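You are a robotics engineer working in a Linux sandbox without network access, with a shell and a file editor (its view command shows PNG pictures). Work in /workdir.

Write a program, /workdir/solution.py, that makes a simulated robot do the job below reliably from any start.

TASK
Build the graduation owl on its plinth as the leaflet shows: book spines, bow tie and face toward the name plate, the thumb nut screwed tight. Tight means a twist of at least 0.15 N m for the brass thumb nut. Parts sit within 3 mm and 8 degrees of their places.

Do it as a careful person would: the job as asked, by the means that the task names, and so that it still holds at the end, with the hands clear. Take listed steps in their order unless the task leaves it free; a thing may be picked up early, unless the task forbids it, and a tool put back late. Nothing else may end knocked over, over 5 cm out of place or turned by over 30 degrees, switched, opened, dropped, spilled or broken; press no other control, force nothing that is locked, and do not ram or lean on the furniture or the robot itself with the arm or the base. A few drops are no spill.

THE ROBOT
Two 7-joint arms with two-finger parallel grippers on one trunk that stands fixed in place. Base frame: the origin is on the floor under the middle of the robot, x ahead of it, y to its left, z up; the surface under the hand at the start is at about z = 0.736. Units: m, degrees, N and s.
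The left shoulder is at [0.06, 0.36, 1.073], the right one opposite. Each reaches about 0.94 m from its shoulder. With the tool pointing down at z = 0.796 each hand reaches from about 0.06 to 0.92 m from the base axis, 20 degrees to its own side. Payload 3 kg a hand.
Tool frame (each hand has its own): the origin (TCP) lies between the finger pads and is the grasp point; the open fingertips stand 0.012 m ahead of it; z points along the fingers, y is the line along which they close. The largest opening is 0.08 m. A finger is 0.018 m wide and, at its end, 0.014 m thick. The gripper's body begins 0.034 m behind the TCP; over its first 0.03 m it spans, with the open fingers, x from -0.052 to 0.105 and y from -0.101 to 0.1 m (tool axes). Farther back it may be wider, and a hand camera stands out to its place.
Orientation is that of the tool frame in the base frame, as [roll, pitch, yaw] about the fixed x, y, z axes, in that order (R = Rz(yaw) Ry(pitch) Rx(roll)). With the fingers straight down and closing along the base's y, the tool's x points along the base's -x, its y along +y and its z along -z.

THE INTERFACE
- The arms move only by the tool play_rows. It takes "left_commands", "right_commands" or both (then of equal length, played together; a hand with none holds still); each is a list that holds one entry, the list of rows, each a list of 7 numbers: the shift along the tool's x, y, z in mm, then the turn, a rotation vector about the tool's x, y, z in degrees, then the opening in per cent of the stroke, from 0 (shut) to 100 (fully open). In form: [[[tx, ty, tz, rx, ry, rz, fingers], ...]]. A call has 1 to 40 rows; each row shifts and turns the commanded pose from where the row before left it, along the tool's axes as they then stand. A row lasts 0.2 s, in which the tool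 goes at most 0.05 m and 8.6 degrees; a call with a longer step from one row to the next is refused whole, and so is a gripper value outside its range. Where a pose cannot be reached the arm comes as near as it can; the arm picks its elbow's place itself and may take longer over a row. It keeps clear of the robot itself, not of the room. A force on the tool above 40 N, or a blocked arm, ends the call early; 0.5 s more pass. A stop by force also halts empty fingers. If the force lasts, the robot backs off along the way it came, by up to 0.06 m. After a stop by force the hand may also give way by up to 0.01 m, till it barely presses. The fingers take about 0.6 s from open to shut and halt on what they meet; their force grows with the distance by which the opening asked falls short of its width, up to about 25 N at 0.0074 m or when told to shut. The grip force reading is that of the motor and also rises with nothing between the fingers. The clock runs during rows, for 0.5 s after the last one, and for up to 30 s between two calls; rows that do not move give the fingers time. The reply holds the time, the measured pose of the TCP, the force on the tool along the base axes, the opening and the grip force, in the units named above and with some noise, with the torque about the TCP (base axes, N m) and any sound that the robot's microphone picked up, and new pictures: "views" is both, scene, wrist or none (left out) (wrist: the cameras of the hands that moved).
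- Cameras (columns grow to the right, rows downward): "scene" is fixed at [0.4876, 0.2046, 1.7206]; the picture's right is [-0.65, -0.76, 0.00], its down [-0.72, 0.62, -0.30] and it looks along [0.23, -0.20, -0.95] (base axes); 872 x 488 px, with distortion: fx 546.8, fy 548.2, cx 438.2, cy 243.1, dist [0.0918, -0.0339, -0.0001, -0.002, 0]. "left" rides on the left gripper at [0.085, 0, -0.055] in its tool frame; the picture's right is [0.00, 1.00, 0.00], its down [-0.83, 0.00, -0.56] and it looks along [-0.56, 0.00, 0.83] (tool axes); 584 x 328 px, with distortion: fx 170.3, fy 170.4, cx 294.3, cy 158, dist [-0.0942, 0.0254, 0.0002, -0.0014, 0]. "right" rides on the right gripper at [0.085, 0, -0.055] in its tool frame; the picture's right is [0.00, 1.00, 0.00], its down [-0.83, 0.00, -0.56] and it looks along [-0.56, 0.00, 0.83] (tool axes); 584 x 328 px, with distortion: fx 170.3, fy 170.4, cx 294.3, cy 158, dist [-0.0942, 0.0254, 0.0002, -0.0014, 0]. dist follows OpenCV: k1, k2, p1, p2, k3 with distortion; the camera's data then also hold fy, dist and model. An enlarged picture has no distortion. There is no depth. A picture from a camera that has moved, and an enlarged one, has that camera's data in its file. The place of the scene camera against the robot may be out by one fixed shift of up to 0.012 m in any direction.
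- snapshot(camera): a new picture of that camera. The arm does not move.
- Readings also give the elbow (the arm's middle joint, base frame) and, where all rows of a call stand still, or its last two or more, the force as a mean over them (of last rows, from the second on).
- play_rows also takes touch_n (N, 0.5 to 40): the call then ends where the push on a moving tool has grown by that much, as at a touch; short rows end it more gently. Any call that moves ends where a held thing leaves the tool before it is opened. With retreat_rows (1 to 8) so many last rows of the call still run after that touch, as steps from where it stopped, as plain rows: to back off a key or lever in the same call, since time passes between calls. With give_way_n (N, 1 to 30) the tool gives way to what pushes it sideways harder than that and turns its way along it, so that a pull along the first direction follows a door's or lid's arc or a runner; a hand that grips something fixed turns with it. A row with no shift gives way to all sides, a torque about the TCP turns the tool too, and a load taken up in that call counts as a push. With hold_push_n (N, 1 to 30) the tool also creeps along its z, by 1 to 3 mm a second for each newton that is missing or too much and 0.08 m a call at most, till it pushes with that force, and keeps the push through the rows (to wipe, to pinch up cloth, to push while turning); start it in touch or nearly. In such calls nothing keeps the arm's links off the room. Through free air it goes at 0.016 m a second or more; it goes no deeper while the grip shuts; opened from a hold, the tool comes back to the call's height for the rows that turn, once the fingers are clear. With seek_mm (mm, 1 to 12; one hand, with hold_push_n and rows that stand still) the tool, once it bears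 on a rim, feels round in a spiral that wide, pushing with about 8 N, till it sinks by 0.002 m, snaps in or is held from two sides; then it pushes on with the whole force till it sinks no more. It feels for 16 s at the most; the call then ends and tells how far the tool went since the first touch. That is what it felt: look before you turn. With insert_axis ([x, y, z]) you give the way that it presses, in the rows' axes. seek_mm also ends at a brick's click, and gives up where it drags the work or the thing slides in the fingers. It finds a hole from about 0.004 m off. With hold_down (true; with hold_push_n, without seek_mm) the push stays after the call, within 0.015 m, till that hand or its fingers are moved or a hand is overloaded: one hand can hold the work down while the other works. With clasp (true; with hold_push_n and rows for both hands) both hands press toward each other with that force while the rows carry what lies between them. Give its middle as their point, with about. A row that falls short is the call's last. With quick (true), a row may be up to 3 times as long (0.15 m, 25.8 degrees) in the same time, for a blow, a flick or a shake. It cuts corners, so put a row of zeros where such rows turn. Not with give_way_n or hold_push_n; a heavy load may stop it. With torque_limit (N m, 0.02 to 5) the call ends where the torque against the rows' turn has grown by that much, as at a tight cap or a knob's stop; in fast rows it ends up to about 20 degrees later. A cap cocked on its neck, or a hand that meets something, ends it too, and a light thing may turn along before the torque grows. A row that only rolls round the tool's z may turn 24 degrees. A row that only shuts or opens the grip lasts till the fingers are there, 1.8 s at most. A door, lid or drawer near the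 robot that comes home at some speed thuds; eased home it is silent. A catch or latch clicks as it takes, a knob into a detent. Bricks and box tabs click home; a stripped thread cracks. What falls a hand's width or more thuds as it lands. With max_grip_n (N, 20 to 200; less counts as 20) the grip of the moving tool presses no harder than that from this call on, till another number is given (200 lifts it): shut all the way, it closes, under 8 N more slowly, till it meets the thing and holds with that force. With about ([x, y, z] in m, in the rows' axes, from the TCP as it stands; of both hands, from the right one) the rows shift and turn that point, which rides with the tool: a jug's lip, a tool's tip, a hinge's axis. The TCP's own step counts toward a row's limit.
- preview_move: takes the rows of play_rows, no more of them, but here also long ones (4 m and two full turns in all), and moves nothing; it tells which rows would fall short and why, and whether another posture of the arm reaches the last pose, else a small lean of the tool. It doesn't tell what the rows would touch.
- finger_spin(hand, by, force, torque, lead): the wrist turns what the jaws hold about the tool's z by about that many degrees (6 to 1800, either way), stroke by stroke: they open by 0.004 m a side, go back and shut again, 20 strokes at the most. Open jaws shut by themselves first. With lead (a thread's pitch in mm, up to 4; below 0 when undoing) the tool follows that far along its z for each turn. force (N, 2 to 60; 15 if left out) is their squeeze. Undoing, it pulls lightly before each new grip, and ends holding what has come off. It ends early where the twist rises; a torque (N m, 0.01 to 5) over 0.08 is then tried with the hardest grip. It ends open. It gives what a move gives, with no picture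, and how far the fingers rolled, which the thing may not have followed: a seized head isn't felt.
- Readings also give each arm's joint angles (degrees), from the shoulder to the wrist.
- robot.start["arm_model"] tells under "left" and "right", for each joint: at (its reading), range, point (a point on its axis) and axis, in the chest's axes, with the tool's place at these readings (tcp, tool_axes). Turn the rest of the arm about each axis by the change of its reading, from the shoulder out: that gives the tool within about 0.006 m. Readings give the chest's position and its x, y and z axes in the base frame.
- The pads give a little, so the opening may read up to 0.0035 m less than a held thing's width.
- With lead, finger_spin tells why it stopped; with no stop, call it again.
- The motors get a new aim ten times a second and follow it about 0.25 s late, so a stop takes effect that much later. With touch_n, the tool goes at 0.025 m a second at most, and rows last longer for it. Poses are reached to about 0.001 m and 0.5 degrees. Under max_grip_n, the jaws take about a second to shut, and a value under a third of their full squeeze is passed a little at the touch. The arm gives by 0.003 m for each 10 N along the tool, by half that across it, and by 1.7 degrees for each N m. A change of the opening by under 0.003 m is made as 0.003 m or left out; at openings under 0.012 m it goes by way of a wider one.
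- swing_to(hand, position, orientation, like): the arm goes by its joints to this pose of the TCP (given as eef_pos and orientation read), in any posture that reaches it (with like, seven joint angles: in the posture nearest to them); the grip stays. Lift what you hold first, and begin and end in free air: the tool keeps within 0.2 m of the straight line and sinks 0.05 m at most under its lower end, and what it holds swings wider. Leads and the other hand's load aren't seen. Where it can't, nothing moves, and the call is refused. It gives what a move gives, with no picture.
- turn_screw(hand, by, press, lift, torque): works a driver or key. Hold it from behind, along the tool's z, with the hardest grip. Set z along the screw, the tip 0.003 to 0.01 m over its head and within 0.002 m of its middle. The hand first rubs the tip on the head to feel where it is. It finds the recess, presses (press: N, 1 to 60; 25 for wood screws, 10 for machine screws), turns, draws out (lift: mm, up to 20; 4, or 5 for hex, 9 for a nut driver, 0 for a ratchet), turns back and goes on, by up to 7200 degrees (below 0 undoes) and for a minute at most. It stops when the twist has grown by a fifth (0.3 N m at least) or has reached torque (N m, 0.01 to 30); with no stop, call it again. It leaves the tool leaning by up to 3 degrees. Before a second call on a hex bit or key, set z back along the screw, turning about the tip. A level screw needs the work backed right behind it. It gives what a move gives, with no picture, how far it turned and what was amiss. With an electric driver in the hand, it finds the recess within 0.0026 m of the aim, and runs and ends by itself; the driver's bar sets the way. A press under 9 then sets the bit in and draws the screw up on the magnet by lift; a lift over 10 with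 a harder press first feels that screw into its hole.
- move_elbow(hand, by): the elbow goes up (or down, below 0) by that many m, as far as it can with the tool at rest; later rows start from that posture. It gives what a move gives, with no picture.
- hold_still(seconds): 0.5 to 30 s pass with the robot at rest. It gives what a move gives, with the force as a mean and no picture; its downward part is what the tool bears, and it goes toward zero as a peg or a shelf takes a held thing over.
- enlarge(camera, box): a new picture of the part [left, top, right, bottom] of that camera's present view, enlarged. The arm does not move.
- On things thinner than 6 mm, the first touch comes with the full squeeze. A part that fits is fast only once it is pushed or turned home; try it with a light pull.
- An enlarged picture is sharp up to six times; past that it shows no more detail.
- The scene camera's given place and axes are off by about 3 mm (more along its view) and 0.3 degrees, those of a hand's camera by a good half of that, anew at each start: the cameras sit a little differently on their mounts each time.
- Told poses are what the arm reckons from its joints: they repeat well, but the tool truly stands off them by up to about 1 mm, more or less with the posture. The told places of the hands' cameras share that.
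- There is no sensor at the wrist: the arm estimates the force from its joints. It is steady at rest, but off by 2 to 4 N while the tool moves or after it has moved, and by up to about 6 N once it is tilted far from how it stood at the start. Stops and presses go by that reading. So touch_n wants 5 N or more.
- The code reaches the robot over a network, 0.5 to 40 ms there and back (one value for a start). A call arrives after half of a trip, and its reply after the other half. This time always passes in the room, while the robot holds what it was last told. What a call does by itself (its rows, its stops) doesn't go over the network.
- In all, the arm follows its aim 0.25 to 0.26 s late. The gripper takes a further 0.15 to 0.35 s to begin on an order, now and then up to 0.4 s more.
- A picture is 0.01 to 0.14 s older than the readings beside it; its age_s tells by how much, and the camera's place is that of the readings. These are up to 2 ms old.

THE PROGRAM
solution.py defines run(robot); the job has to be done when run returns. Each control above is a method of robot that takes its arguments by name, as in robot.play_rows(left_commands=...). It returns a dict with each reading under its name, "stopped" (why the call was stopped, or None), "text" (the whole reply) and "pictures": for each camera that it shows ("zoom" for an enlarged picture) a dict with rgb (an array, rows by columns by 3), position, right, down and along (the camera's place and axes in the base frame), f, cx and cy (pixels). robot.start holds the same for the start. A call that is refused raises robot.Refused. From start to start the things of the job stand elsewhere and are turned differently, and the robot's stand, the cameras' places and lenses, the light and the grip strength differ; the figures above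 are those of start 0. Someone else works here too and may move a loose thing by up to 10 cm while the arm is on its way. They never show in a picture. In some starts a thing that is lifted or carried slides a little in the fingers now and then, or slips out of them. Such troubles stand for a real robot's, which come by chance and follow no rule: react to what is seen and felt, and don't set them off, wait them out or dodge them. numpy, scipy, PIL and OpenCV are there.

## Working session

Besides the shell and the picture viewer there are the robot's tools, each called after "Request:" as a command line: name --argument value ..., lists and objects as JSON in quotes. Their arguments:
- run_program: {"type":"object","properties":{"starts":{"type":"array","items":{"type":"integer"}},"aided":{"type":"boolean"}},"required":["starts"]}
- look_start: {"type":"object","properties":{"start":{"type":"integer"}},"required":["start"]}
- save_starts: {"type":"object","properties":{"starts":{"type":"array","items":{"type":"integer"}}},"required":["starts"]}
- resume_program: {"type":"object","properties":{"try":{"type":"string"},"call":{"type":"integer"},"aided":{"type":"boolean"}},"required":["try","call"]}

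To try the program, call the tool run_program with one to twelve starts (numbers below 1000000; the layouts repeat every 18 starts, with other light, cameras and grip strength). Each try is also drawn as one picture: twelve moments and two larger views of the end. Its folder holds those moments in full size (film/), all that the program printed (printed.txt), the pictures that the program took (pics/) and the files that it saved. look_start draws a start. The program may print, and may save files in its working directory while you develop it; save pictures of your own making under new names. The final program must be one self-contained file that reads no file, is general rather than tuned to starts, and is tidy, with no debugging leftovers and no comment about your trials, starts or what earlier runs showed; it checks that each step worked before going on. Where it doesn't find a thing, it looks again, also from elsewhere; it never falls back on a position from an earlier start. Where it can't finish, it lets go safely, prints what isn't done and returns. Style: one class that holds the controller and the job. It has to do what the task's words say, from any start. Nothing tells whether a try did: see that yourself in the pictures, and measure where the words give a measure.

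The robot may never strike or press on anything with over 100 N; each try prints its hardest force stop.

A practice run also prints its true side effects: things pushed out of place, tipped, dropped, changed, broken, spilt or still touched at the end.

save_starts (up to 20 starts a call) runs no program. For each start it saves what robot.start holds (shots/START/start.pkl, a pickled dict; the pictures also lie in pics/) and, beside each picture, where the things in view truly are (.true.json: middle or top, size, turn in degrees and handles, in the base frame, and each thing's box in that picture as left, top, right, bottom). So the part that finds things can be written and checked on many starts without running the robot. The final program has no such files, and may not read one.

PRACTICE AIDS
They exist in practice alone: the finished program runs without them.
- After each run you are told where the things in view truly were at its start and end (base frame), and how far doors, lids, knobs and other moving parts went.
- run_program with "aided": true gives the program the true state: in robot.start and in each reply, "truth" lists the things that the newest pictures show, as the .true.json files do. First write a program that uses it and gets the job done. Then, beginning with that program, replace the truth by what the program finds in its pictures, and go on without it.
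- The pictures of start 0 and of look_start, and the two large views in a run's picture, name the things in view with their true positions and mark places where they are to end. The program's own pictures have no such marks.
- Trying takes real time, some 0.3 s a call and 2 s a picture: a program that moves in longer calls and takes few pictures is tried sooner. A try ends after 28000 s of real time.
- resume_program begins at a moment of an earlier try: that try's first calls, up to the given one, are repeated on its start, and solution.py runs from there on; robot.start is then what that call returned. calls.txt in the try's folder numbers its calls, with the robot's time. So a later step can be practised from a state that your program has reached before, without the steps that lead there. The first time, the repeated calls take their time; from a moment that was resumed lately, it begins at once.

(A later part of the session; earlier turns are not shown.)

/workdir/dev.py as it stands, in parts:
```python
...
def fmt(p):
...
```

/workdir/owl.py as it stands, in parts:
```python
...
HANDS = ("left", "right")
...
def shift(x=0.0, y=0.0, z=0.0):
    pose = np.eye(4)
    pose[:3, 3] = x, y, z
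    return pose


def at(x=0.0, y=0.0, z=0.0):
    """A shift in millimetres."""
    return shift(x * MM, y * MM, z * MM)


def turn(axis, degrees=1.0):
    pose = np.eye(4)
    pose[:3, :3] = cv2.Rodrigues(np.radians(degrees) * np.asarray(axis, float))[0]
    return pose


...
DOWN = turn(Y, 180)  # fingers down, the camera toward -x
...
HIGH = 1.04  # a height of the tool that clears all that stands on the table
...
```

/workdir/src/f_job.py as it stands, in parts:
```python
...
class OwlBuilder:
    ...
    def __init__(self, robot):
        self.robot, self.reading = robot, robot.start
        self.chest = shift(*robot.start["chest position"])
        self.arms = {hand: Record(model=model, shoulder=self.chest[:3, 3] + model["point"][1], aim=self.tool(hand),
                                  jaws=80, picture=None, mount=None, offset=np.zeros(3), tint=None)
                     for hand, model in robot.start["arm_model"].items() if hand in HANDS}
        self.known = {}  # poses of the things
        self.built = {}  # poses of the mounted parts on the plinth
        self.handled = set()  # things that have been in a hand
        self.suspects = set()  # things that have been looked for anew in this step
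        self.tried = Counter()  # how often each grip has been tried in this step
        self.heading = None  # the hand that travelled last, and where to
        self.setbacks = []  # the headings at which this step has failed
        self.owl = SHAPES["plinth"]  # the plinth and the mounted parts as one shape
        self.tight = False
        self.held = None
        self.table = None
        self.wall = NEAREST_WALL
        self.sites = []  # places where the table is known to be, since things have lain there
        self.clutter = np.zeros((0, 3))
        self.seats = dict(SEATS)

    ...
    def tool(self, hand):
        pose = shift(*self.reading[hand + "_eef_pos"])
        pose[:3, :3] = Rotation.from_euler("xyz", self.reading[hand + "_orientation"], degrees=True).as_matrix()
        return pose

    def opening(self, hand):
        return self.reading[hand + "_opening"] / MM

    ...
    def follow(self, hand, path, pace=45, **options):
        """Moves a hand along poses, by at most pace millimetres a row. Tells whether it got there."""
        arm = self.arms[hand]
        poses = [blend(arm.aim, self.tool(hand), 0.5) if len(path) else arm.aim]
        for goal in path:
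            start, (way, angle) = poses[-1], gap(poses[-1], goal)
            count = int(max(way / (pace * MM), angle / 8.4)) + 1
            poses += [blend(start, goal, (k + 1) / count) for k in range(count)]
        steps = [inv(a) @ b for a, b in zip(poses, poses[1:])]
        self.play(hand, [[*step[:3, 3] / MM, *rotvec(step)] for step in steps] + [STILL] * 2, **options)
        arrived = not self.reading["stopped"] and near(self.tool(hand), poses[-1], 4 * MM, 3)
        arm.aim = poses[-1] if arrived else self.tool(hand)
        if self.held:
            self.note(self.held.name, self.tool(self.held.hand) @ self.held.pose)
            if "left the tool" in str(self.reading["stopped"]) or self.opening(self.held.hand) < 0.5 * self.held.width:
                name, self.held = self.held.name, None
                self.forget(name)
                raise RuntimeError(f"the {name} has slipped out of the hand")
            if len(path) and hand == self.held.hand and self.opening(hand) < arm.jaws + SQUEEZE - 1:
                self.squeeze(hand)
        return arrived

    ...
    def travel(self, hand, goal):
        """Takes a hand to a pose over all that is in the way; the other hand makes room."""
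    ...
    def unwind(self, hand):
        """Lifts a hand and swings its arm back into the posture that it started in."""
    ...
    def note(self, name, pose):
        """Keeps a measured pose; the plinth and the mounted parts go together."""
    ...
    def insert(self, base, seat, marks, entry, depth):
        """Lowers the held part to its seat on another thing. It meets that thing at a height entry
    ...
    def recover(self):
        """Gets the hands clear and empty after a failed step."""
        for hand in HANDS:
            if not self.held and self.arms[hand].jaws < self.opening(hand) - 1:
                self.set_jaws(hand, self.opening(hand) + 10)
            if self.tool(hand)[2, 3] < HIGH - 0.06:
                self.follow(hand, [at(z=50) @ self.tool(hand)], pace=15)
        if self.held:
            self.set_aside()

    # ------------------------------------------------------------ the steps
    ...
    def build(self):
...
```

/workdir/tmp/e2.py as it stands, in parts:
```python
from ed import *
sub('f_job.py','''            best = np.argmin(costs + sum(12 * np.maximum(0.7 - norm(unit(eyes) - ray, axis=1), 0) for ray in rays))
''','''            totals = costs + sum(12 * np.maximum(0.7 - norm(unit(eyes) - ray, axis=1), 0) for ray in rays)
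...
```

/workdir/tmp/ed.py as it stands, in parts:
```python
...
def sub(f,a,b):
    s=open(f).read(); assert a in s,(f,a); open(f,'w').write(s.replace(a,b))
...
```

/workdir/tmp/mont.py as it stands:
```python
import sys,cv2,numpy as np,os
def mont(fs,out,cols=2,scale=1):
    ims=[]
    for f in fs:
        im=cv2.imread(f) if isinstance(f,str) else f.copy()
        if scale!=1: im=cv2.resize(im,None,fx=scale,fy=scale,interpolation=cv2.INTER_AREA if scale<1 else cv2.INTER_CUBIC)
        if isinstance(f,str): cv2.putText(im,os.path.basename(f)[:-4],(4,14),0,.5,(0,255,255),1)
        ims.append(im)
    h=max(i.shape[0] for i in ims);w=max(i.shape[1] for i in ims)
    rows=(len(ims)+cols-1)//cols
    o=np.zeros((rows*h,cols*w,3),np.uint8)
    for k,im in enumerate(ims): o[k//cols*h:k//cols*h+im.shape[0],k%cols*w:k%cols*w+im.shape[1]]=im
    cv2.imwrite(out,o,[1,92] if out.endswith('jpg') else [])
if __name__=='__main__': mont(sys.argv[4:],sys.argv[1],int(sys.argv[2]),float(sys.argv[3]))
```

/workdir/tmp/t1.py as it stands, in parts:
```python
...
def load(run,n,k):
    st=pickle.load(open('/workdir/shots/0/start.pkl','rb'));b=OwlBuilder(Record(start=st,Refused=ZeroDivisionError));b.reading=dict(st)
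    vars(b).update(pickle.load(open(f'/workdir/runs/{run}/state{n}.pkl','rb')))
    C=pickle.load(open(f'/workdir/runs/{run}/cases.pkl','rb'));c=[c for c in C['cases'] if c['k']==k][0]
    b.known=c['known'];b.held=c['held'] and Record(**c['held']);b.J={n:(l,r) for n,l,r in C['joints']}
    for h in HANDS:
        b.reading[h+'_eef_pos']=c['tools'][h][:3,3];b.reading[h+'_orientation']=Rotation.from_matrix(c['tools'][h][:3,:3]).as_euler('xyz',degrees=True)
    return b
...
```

```bash
cd /workdir; python3 - <<'E'
import json,glob,numpy as np
L=[l.split() for l in open('runs/082_start6063/calls.txt')]
t=[float(l[1]) for l in L]
print(' '.join(f'{l[0]}:{l[3][:2]}{t[i]-t[i-1]:.1f}' for i,l in enumerate(L) if i>len(L)-75))
for f in sorted(glob.glob('runs/082_start6063/pics/*.json'))[-8:]:
    j=json.load(open(f));print(f[-14:],*[np.round(j[k],3) for k in('position','right','along')])
E
ls runs/082_start6063/film; python3 tmp/mont.py tmp/m.jpg 2 1 $(ls runs/082_start6063/film/* | tail -4); grep -n "ADD wing" -A42 runs/080_start6045/log.txt | grep -v "measure\|grasp" | cut -c1-220
```

```text
273:pl6.8 274:pl4.1 275:en0.0 276:pl3.7 277:en0.1 278:pl13.1 279:sn0.0 280:en0.2 281:pl2.3 282:en0.0 283:pl2.9 284:pl1.8 285:pl0.9 286:pl0.9 287:pl1.6 288:en0.0 289:pl9.3 290:en0.0 291:en0.1 292:pl3.0 293:en0.0 294:en0.1 295:en0.2 296:pl3.3 297:en0.1 298:pl1.4 299:pl2.2 300:en0.0 301:pl5.2 302:pl1.3 303:pl1.5 304:en0.1 305:pl31.1 306:pl7.3 307:sn0.0 308:en0.2 309:pl2.2 310:en0.0 311:pl2.9 312:pl1.8 313:pl0.9 314:pl1.0 315:pl1.5 316:en0.0 317:pl5.4 318:en0.0 319:pl3.6 320:en0.1 321:en0.1 322:pl3.2 323:en0.1 324:pl1.7 325:pl1.4 326:en0.0 327:pl1.6 328:pl1.3 329:pl1.5 330:en0.1 331:pl16.0 332:pl1.3 333:pl0.8 334:pl1.3 335:pl0.7 336:pl1.3 337:pl1.2 338:pl1.3 339:pl1.3 340:pl1.3 341:pl1.3 342:pl1.3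 343:pl1.3 344:pl1.2 345:pl1.3 346:pl1.2
/345_zoom.json [ 0.639 -0.229  0.925] [ 0.039 -0.999 -0.002] [ 0.141  0.007 -0.99 ]
/351_zoom.json [ 0.64  -0.229  0.901] [ 0.04  -0.999 -0.004] [ 0.133  0.009 -0.991]
/354_zoom.json [0.726 0.053 0.985] [ 0.543 -0.84   0.   ] [ 0.113  0.073 -0.991]
/356_zoom.json [ 0.774 -0.029  0.985] [ 0.543 -0.84   0.   ] [ 0.113  0.073 -0.991]
/357_zoom.json [ 0.774 -0.029  0.985] [ 0.543 -0.84   0.   ] [ 0.113  0.073 -0.991]
/359_zoom.json [0.745 0.022 0.976] [ 0.547 -0.837 -0.01 ] [ 0.104  0.079 -0.991]
/362_zoom.json [0.745 0.023 0.957] [ 0.547 -0.837  0.003] [ 0.11   0.068 -0.992]
/366_zoom.json [0.744 0.022 0.996] [ 0.54  -0.842 -0.003] [ 0.112  0.076 -0.991]
00_0s.png
01_19s.png
02_68s.png
03_84s.png
04_111s.png
05_134s.png
06_174s.png
07_208s.png
08_260s.png
09_304s.png
10_416s.png
11_488s.png
111: 200  308 ADD wing
112- 200  308  plan wing -> cost=11.78 hand=right grip=grip(z[-0.7  0.  -0.7] x[-0.7  0.   0.7] at[ 4.7  0.  32.4]) goal=(755.9,-6.5,804.6 y-90.0 t0.0) last=True 0s
113- 200  308  UNWIND left
117- 215  335  plan wing -> cost=0.08 hand=right grip=grip(z[-0.7 -0.  -0.7] x[-0.7 -0.   0.7] at[ 4.7  0.7 33. ]) goal=(755.9,-6.5,804.6 y-90.0 t0.0) last=True 0s
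118- 215  335  MOUNT (755.9,-6.5,804.6 y-90.0 t0.0)
119- 220  350   !! move_elbow ['right hand out of reach, approached as far as the arm can: row 1'] [6.3, 61.6, 17.4, 60.6, 32.5, 53.0, 84.3]
123- 227  358   lower 6 -> 6.13 1s
125- 229  359   lower 0.00 -> 0.38 1s
127- 232  362 plan second wing -> cost=0.00 hand=right grip=grip(z[-0.1  0.  -1. ] x[-1.   0.   0.1] at[ 0.4  0.  33.4]) goal=(607.7,-111.4,734.0 y-25.2 t0.0) last=True 0s
128- 232  362 BRING_IN_REACH done [15]
129- 232  362 ADD second wing
130- 232  362  plan second wing -> cost=15.39 hand=right grip=grip(z[-0.5  0.  -0.9] x[-0.9  0.   0.5] at[ 2.   0.  32.9]) goal=(667.5,188.8,736.9 y90.0 t65.5) last=False 1s
134- 243  381  plan second wing -> cost=15.87 hand=right grip=grip(z[-0.5 -0.  -0.9] x[-0.9  0.   0.5] at[ 2.4  0.4 32.7]) goal=(688.1,176.9,736.9 y30.0 t65.5) last=False 0s
135- 243  381  PUT_DOWN (688.1,176.9,736.9 y30.0 t65.5)
137- 247  390   lower 0 -> 0.66 1s
138- 249  394  plan second wing -> cost=0.78 hand=left grip=grip(z[-0.8  0.  -0.6] x[-0.6  0.   0.8] at[ 5.2  0.  31.8]) goal=(756.5,59.6,804.3 y90.0 t0.0) last=True 0s
142- 261  414  plan second wing -> cost=0.78 hand=left grip=grip(z[-0.8  0.  -0.6] x[-0.6  0.   0.8] at[ 4.8 -0.2 31.7]) goal=(756.5,59.6,804.3 y90.0 t0.0) last=True 0s
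143- 261  414  MOUNT (756.5,59.6,804.3 y90.0 t0.0)
144- 263  419   !! move_elbow ['left hand out of reach, approached as far as the arm can: row 1'] [-2.5, 50.2, 18.3, 83.5, 52.9, 53.0, 62.2]
148- 272  430   lower 6 -> 5.74 1s
150- 274  432   lower 0.00 -> 0.17 1s
152- 277  435 plan collar -> cost=0.00 hand=left grip=grip(z[ 0.  0. -1.] x[-0.5 -0.9 -0. ] at[-0.  -0.  14.5]) goal=(621.6,69.6,734.2 y-123.8 t0.0) last=True 0s
153- 277  435 plan head -> cost=11.74 hand=left grip=grip(z[-0.2  0.7 -0.7] x[-0.2  0.7  0.7] at[ 0.8 -2.6 24.9]) goal=(931.7,252.1,734.2 y-123.0 t0.0) last=True 0s
```

View /workdir/tmp/m.jpg

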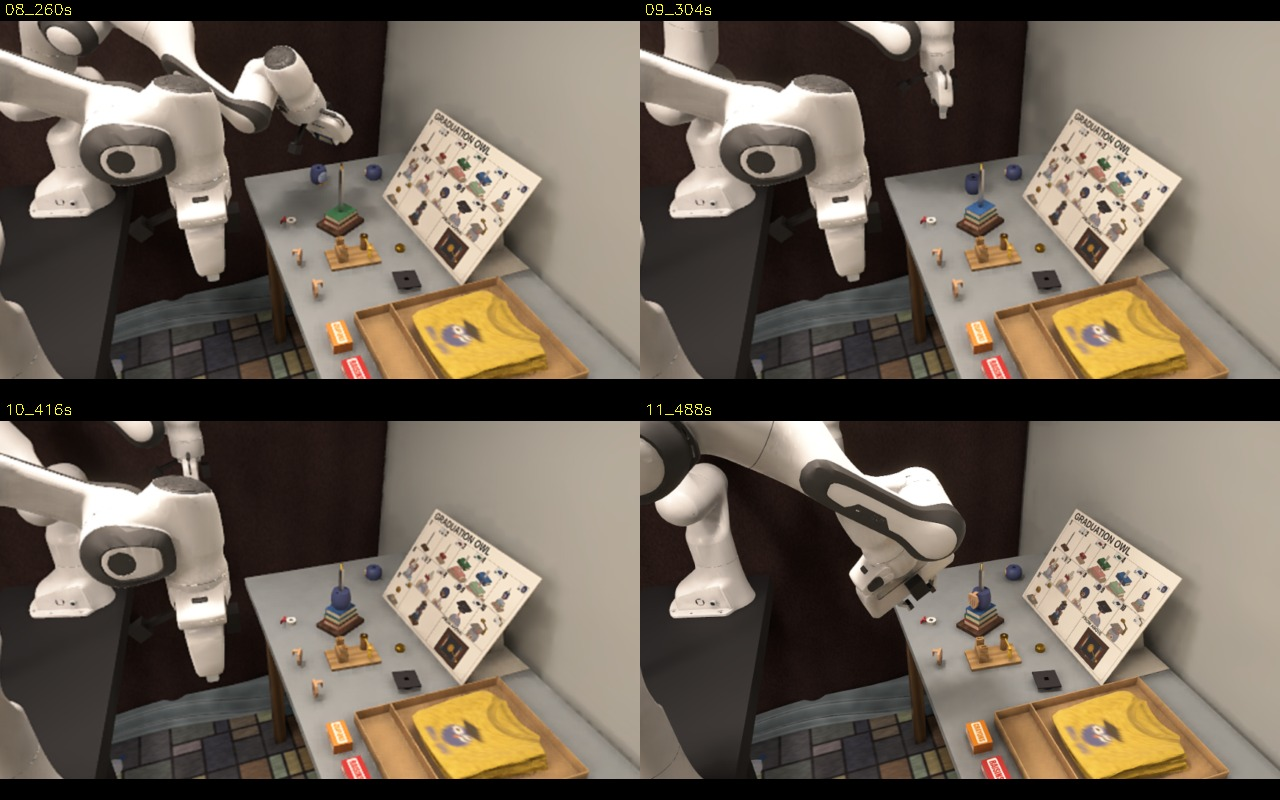

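```bash
cd /workdir/tmp; cp -r ../src src_082; python3 - <<'E'
from ed import *
sub('f_job.py','jaws=80, picture=None,','jaws=80, shortfalls=0, picture=None,')
sub('f_job.py','''        arm.aim = poses[-1] if arrived else self.tool(hand)
''','''        arm.aim = poses[-1] if arrived else self.tool(hand)
        if len(path) and not self.reading["stopped"]:
            arm.shortfalls = 0 if arrived else arm.shortfalls + 1
''')
sub('f_job.py','''                self.follow(hand, [at(z=50) @ self.tool(hand)], pace=15)
''','''                self.follow(hand, [at(z=50) @ self.tool(hand)], pace=15)
            if self.arms[hand].shortfalls > 1:  # rows do not get the arm out of its posture
                self.unwind(hand)
''')
build()
E
cd ..; cat > solution.py <<'E'
import sys; sys.path.insert(0,'/workdir')
import dev
from dev import *
def job(d):
    for h in HANDS: d.arms[h].aim=d.tool(h);d.arms[h].jaws=d.opening(h)-.2;d.arms[h].shortfalls=0
    d.table.z+=.016
    d.known={n:at(z=16)@p for n,p in d.known.items()}
    d.note('plinth',shift(.754,.027,d.known['plinth'][2,3])@turn(Z,-147))
    say=lambda w:print(w,fmt(d.tool('right')),d.reading['right_joint angles'],d.arms['right'].shortfalls,[l[:260] for l in d.reading['text'].split('\n') if l and not l.startswith(('left_','right_','chest','t:'))])
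    say('start');print(d.arms['right'].model['range'])
    for k in range(4):
        try:
            if k: d.recover();say('recovered')
            d.travel('right',shift(.55,-.28,HIGH)@DOWN);say('arrived');break
        except RuntimeError as e: say(str(e))
def run(robot): dev.run(robot,job,'/workdir/runs/080_start6045/state232.pkl')
E
```

```text
(no output)
```

Request:
resume_program --try "082_start6063" --call 332

```text
start 6063: the program ran to its end; ended at 487 s after 14 calls; force stops 0; side effects: none; picture: runs/083_start6063/film.png
truly, at the start (base frame, m): owl plinth middle [0.753, 0.026, 0.848], turned -147.0 degrees; red wooden book middle [0.645, 0.176, 0.757], turned -172.0 degrees; green wooden book middle [0.639, 0.282, 0.757], turned -122.0 degrees; blue wooden book middle [0.819, 0.184, 0.757], turned 12.0 degrees; owl body middle [0.753, 0.273, 0.775], turned 25.0 degrees; owl wing middle [0.601, -0.109, 0.773], turned -25.0 degrees; owl wing middle [0.625, -0.23, 0.773], turned -178.0 degrees; bow tie collar middle [0.616, 0.074, 0.755], turned -124.0 degrees; owl head middle [0.93, 0.253, 0.769], turned -130.0 degrees; mortarboard middle [0.838, -0.241, 0.757], turned -97.0 degrees; gold tassel middle [0.778, -0.122, 0.785], turned -91.0 degrees; brass thumb nut middle [0.873, -0.119, 0.757], turned 107.0 degrees; crayon box middle [0.636, -0.365, 0.762], turned -89.0 degrees; raisin box middle [0.642, -0.46, 0.762], turned -86.0 degrees; wing stand middle [0.743, -0.121, 0.778], turned -91.0 degrees; sticker box middle [0.649, -0.555, 0.762], turned -83.0 degrees
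truly, at the end (base frame, m): owl plinth middle [0.754, 0.027, 0.848], turned -147.0 degrees; red wooden book middle [0.754, 0.027, 0.771], turned -147.0 degrees; green wooden book middle [0.754, 0.027, 0.787], turned -147.0 degrees; blue wooden book middle [0.754, 0.027, 0.803], turned -148.0 degrees; owl body middle [0.754, 0.027, 0.837], turned -147.0 degrees; owl wing middle [0.601, -0.109, 0.773], turned -25.0 degrees; owl wing middle [0.733, 0.014, 0.843], turned -147.0 degrees; bow tie collar middle [0.616, 0.074, 0.755], turned -124.0 degrees; owl head middle [0.93, 0.253, 0.769], turned -130.0 degrees; mortarboard middle [0.838, -0.241, 0.757], turned -97.0 degrees; gold tassel middle [0.778, -0.122, 0.785], turned -91.0 degrees; brass thumb nut middle [0.873, -0.119, 0.757], turned 107.0 degrees; crayon box middle [0.636, -0.365, 0.762], turned -89.0 degrees; raisin box middle [0.642, -0.46, 0.762], turned -86.0 degrees; wing stand middle [0.743, -0.121, 0.778], turned -91.0 degrees; sticker box middle [0.649, -0.555, 0.762], turned -83.0 degrees
start (589.1,-159.3,964.1 y98.0 t155.4) [20.7, 22.6, -5.1, 101.9, -164.2, -32.8, -91.0] 0 ["left joints allow a turn about the tool's z of: [260.0, -170.0]"]
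[[-164.0, 164.0], [-99.0, 99.0], [-164.0, 164.0], [6.0, 174.0], [-164.0, 164.0], [-33.0, 179.0], [-209.0, 119.0]]
arrived (549.1,-279.6,1040.4 y179.9 t179.7) [11.5, -6.8, -2.1, 131.3, -0.7, 55.5, 10.0] 0 ["right joints allow a turn about the tool's z of: [110.0, -220.0]"]
```

```bash
cd /workdir; cp solution.py tmp/test83.py; cp tmp/final_082.py solution.py; cut -c1-330 runs/083_start6063/log.txt | head -40
```

```text
   0  471 UNWIND right
   1  472  !! play_rows ['right hand out of reach, approached as far as the arm can: row 1 (row 1: joint 5, 6 at its end (1 is at the shoulder); short by 0.026 m and 1.0 degrees)'] 
   1  472  follow FAILED right (587.0,-160.0,973.2 y98.1 t154.8) aim (589.1,-159.3,1070.0 y98.0 t155.4) [20.6, 21.2, -5.0, 102.6, -164.1, -32.8, -91.2] [0.7, 0.0, 0.3]
  14  487 END real 9 built 5
```

```bash
cd /workdir; sed "s/shift(.55,-.28,HIGH)@DOWN/PARK['right']/" tmp/test83.py > solution.py; for d in runs/082_* runs/079_*; do echo $d $(ls -tr --time-style=+%H:%M -l $d/pics | sed -n '2p;$p' | awk '{print $6}') $(date -r $d/calls.txt +%H:%M) $(wc -l < $d/calls.txt); done
```

```text
runs/082_start6030 00:00 00:00 00:00 721
runs/082_start6031 00:00 00:00 00:00 822
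runs/082_start6032 00:00 00:00 00:00 639
runs/082_start6033 00:00 00:00 00:00 675
runs/082_start6034 00:00 00:00 00:00 931
runs/082_start6035 00:00 00:00 00:00 618
runs/082_start6060 00:00 00:00 00:00 632
runs/082_start6061 00:00 00:00 00:00 667
runs/082_start6062 00:00 00:00 00:00 604
runs/082_start6063 00:00 00:00 00:00 346
runs/079_start6036 00:00 00:00 00:00 692
runs/079_start6037 00:00 00:00 00:00 743
runs/079_start6038 00:00 00:00 00:00 926
runs/079_start6039 00:00 00:00 00:00 885
runs/079_start6040 00:00 00:00 00:00 866
runs/079_start6041 00:00 00:00 00:00 604
runs/079_start6042 00:00 00:00 00:00 539
runs/079_start6043 00:00 00:00 00:00 752
runs/079_start6044 00:00 00:00 00:00 638
runs/079_start6045 00:00 00:00 00:00 890
runs/079_start6046 00:00 00:00 00:00 724
runs/079_start6047 00:00 00:00 00:00 675
```

Request:
resume_program --try "082_start6063" --call 332

```text
start 6063: the program ran to its end; ended at 490 s after 16 calls; force stops 0; side effects: none; picture: runs/084_start6063/film.png
truly, at the start (base frame, m): owl plinth middle [0.753, 0.026, 0.848], turned -147.0 degrees; red wooden book middle [0.645, 0.176, 0.757], turned -172.0 degrees; green wooden book middle [0.639, 0.282, 0.757], turned -122.0 degrees; blue wooden book middle [0.819, 0.184, 0.757], turned 12.0 degrees; owl body middle [0.753, 0.273, 0.775], turned 25.0 degrees; owl wing middle [0.601, -0.109, 0.773], turned -25.0 degrees; owl wing middle [0.625, -0.23, 0.773], turned -178.0 degrees; bow tie collar middle [0.616, 0.074, 0.755], turned -124.0 degrees; owl head middle [0.93, 0.253, 0.769], turned -130.0 degrees; mortarboard middle [0.838, -0.241, 0.757], turned -97.0 degrees; gold tassel middle [0.778, -0.122, 0.785], turned -91.0 degrees; brass thumb nut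 middle [0.873, -0.119, 0.757], turned 107.0 degrees; crayon box middle [0.636, -0.365, 0.762], turned -89.0 degrees; raisin box middle [0.642, -0.46, 0.762], turned -86.0 degrees; wing stand middle [0.743, -0.121, 0.778], turned -91.0 degrees; sticker box middle [0.649, -0.555, 0.762], turned -83.0 degrees
truly, at the end (base frame, m): owl plinth middle [0.754, 0.027, 0.848], turned -147.0 degrees; red wooden book middle [0.754, 0.027, 0.771], turned -147.0 degrees; green wooden book middle [0.754, 0.027, 0.787], turned -147.0 degrees; blue wooden book middle [0.754, 0.027, 0.803], turned -148.0 degrees; owl body middle [0.754, 0.027, 0.837], turned -147.0 degrees; owl wing middle [0.601, -0.109, 0.773], turned -25.0 degrees; owl wing middle [0.733, 0.014, 0.843], turned -147.0 degrees; bow tie collar middle [0.616, 0.074, 0.755], turned -124.0 degrees; owl head middle [0.93, 0.253, 0.769], turned -130.0 degrees; mortarboard middle [0.838, -0.241, 0.757], turned -97.0 degrees; gold tassel middle [0.778, -0.122, 0.785], turned -91.0 degrees; brass thumb nut middle [0.873, -0.119, 0.757], turned 107.0 degrees; crayon box middle [0.636, -0.365, 0.762], turned -89.0 degrees; raisin box middle [0.642, -0.46, 0.762], turned -86.0 degrees; sticker box middle [0.649, -0.555, 0.762], turned -83.0 degrees
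start (589.1,-159.3,964.1 y98.0 t155.4) [20.7, 22.6, -5.1, 101.9, -164.2, -32.8, -91.0] 0 ["left joints allow a turn about the tool's z of: [260.0, -170.0]"]
[[-164.0, 164.0], [-99.0, 99.0], [-164.0, 164.0], [6.0, 174.0], [-164.0, 164.0], [-33.0, 179.0], [-209.0, 119.0]]
the right hand did not get there (out of reach) (587.1,-160.3,969.1 y98.7 t154.7) [19.9, 21.4, -4.4, 102.9, -163.7, -32.4, -92.4] 1 ['right hand out of reach, approached as far as the arm can: row 3 (row 3: joint 5, 6 at its end (1 is at the shoulder); short by 0.023 m and 7.0 degrees)', "right joints allow a turn about the tool's z of: [210.0, -110.0]"]
recovered (640.1,-220.1,1070.0 y179.8 t179.9) [13.7, 8.5, -0.2, 107.8, 0.1, 63.8, 13.7] 3 []
arrived (410.6,-381.3,1039.0 y-180.0 t180.0) [0.8, -33.5, -4.1, 155.8, -2.7, 57.7, -1.2] 0 ["right joints allow a turn about the tool's z of: [170.0, -260.0]"]
```

```bash
cd /workdir; cp owl.py solution.py; cp owl.py tmp/final_085.py; diff tmp/final_082.py solution.py; cut -c1-200 runs/084_start6063/log.txt | head -20
```

```text
1169c1169
<                                   jaws=80, picture=None, mount=None, offset=np.zeros(3), tint=None)
---
>                                   jaws=80, shortfalls=0, picture=None, mount=None, offset=np.zeros(3), tint=None)
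1229a1230,1231
>         if len(path) and not self.reading["stopped"]:
>             arm.shortfalls = 0 if arrived else arm.shortfalls + 1
2075a2078,2079
>             if self.arms[hand].shortfalls > 1:  # rows do not get the arm out of its posture
>                 self.unwind(hand)
   1  472 !! play_rows ['right hand out of reach, approached as far as the arm can: row 3 (row 3: joint 5, 6 at its end (1 is at the shoulder); short by 0.023 m and 7.0 degrees)'] 
   1  472 follow FAILED right (587.1,-160.3,969.1 y98.7 t154.7) aim (410.0,-380.0,1040.0 y180.0 t180.0) [19.9, 21.4, -4.4, 102.9, -163.7, -32.4, -92.4] [0.6, 0.2, 0.9]
   1  472 RECOVER
   2  473  !! play_rows ['right hand out of reach, approached as far as the arm can: row 1 (row 1: joint 5, 6 at its end (1 is at the shoulder); short by 0.007 m and 0.0 degrees)'] 
   2  473  follow FAILED right (586.2,-161.1,975.1 y98.6 t154.8) aim (587.1,-160.3,1019.1 y98.7 t154.7) [20.1, 20.9, -4.7, 102.7, -163.9, -33.1, -92.0] [-0.1, -0.2, 0.7]
   2  473  UNWIND right
   3  474   !! play_rows ['right hand out of reach, approached as far as the arm can: row 1 (row 1: joint 5, 6 at its end (1 is at the shoulder); short by 0.023 m and 1.0 degrees)'] 
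   3  474   follow FAILED right (584.7,-160.9,983.9 y98.4 t154.0) aim (586.2,-161.1,1070.0 y98.6 t154.8) [20.8, 19.5, -5.2, 103.4, -164.4, -32.8, -91.1] [1.0, 1.3, 1.2]
  16  490 END real 11 built 5
```

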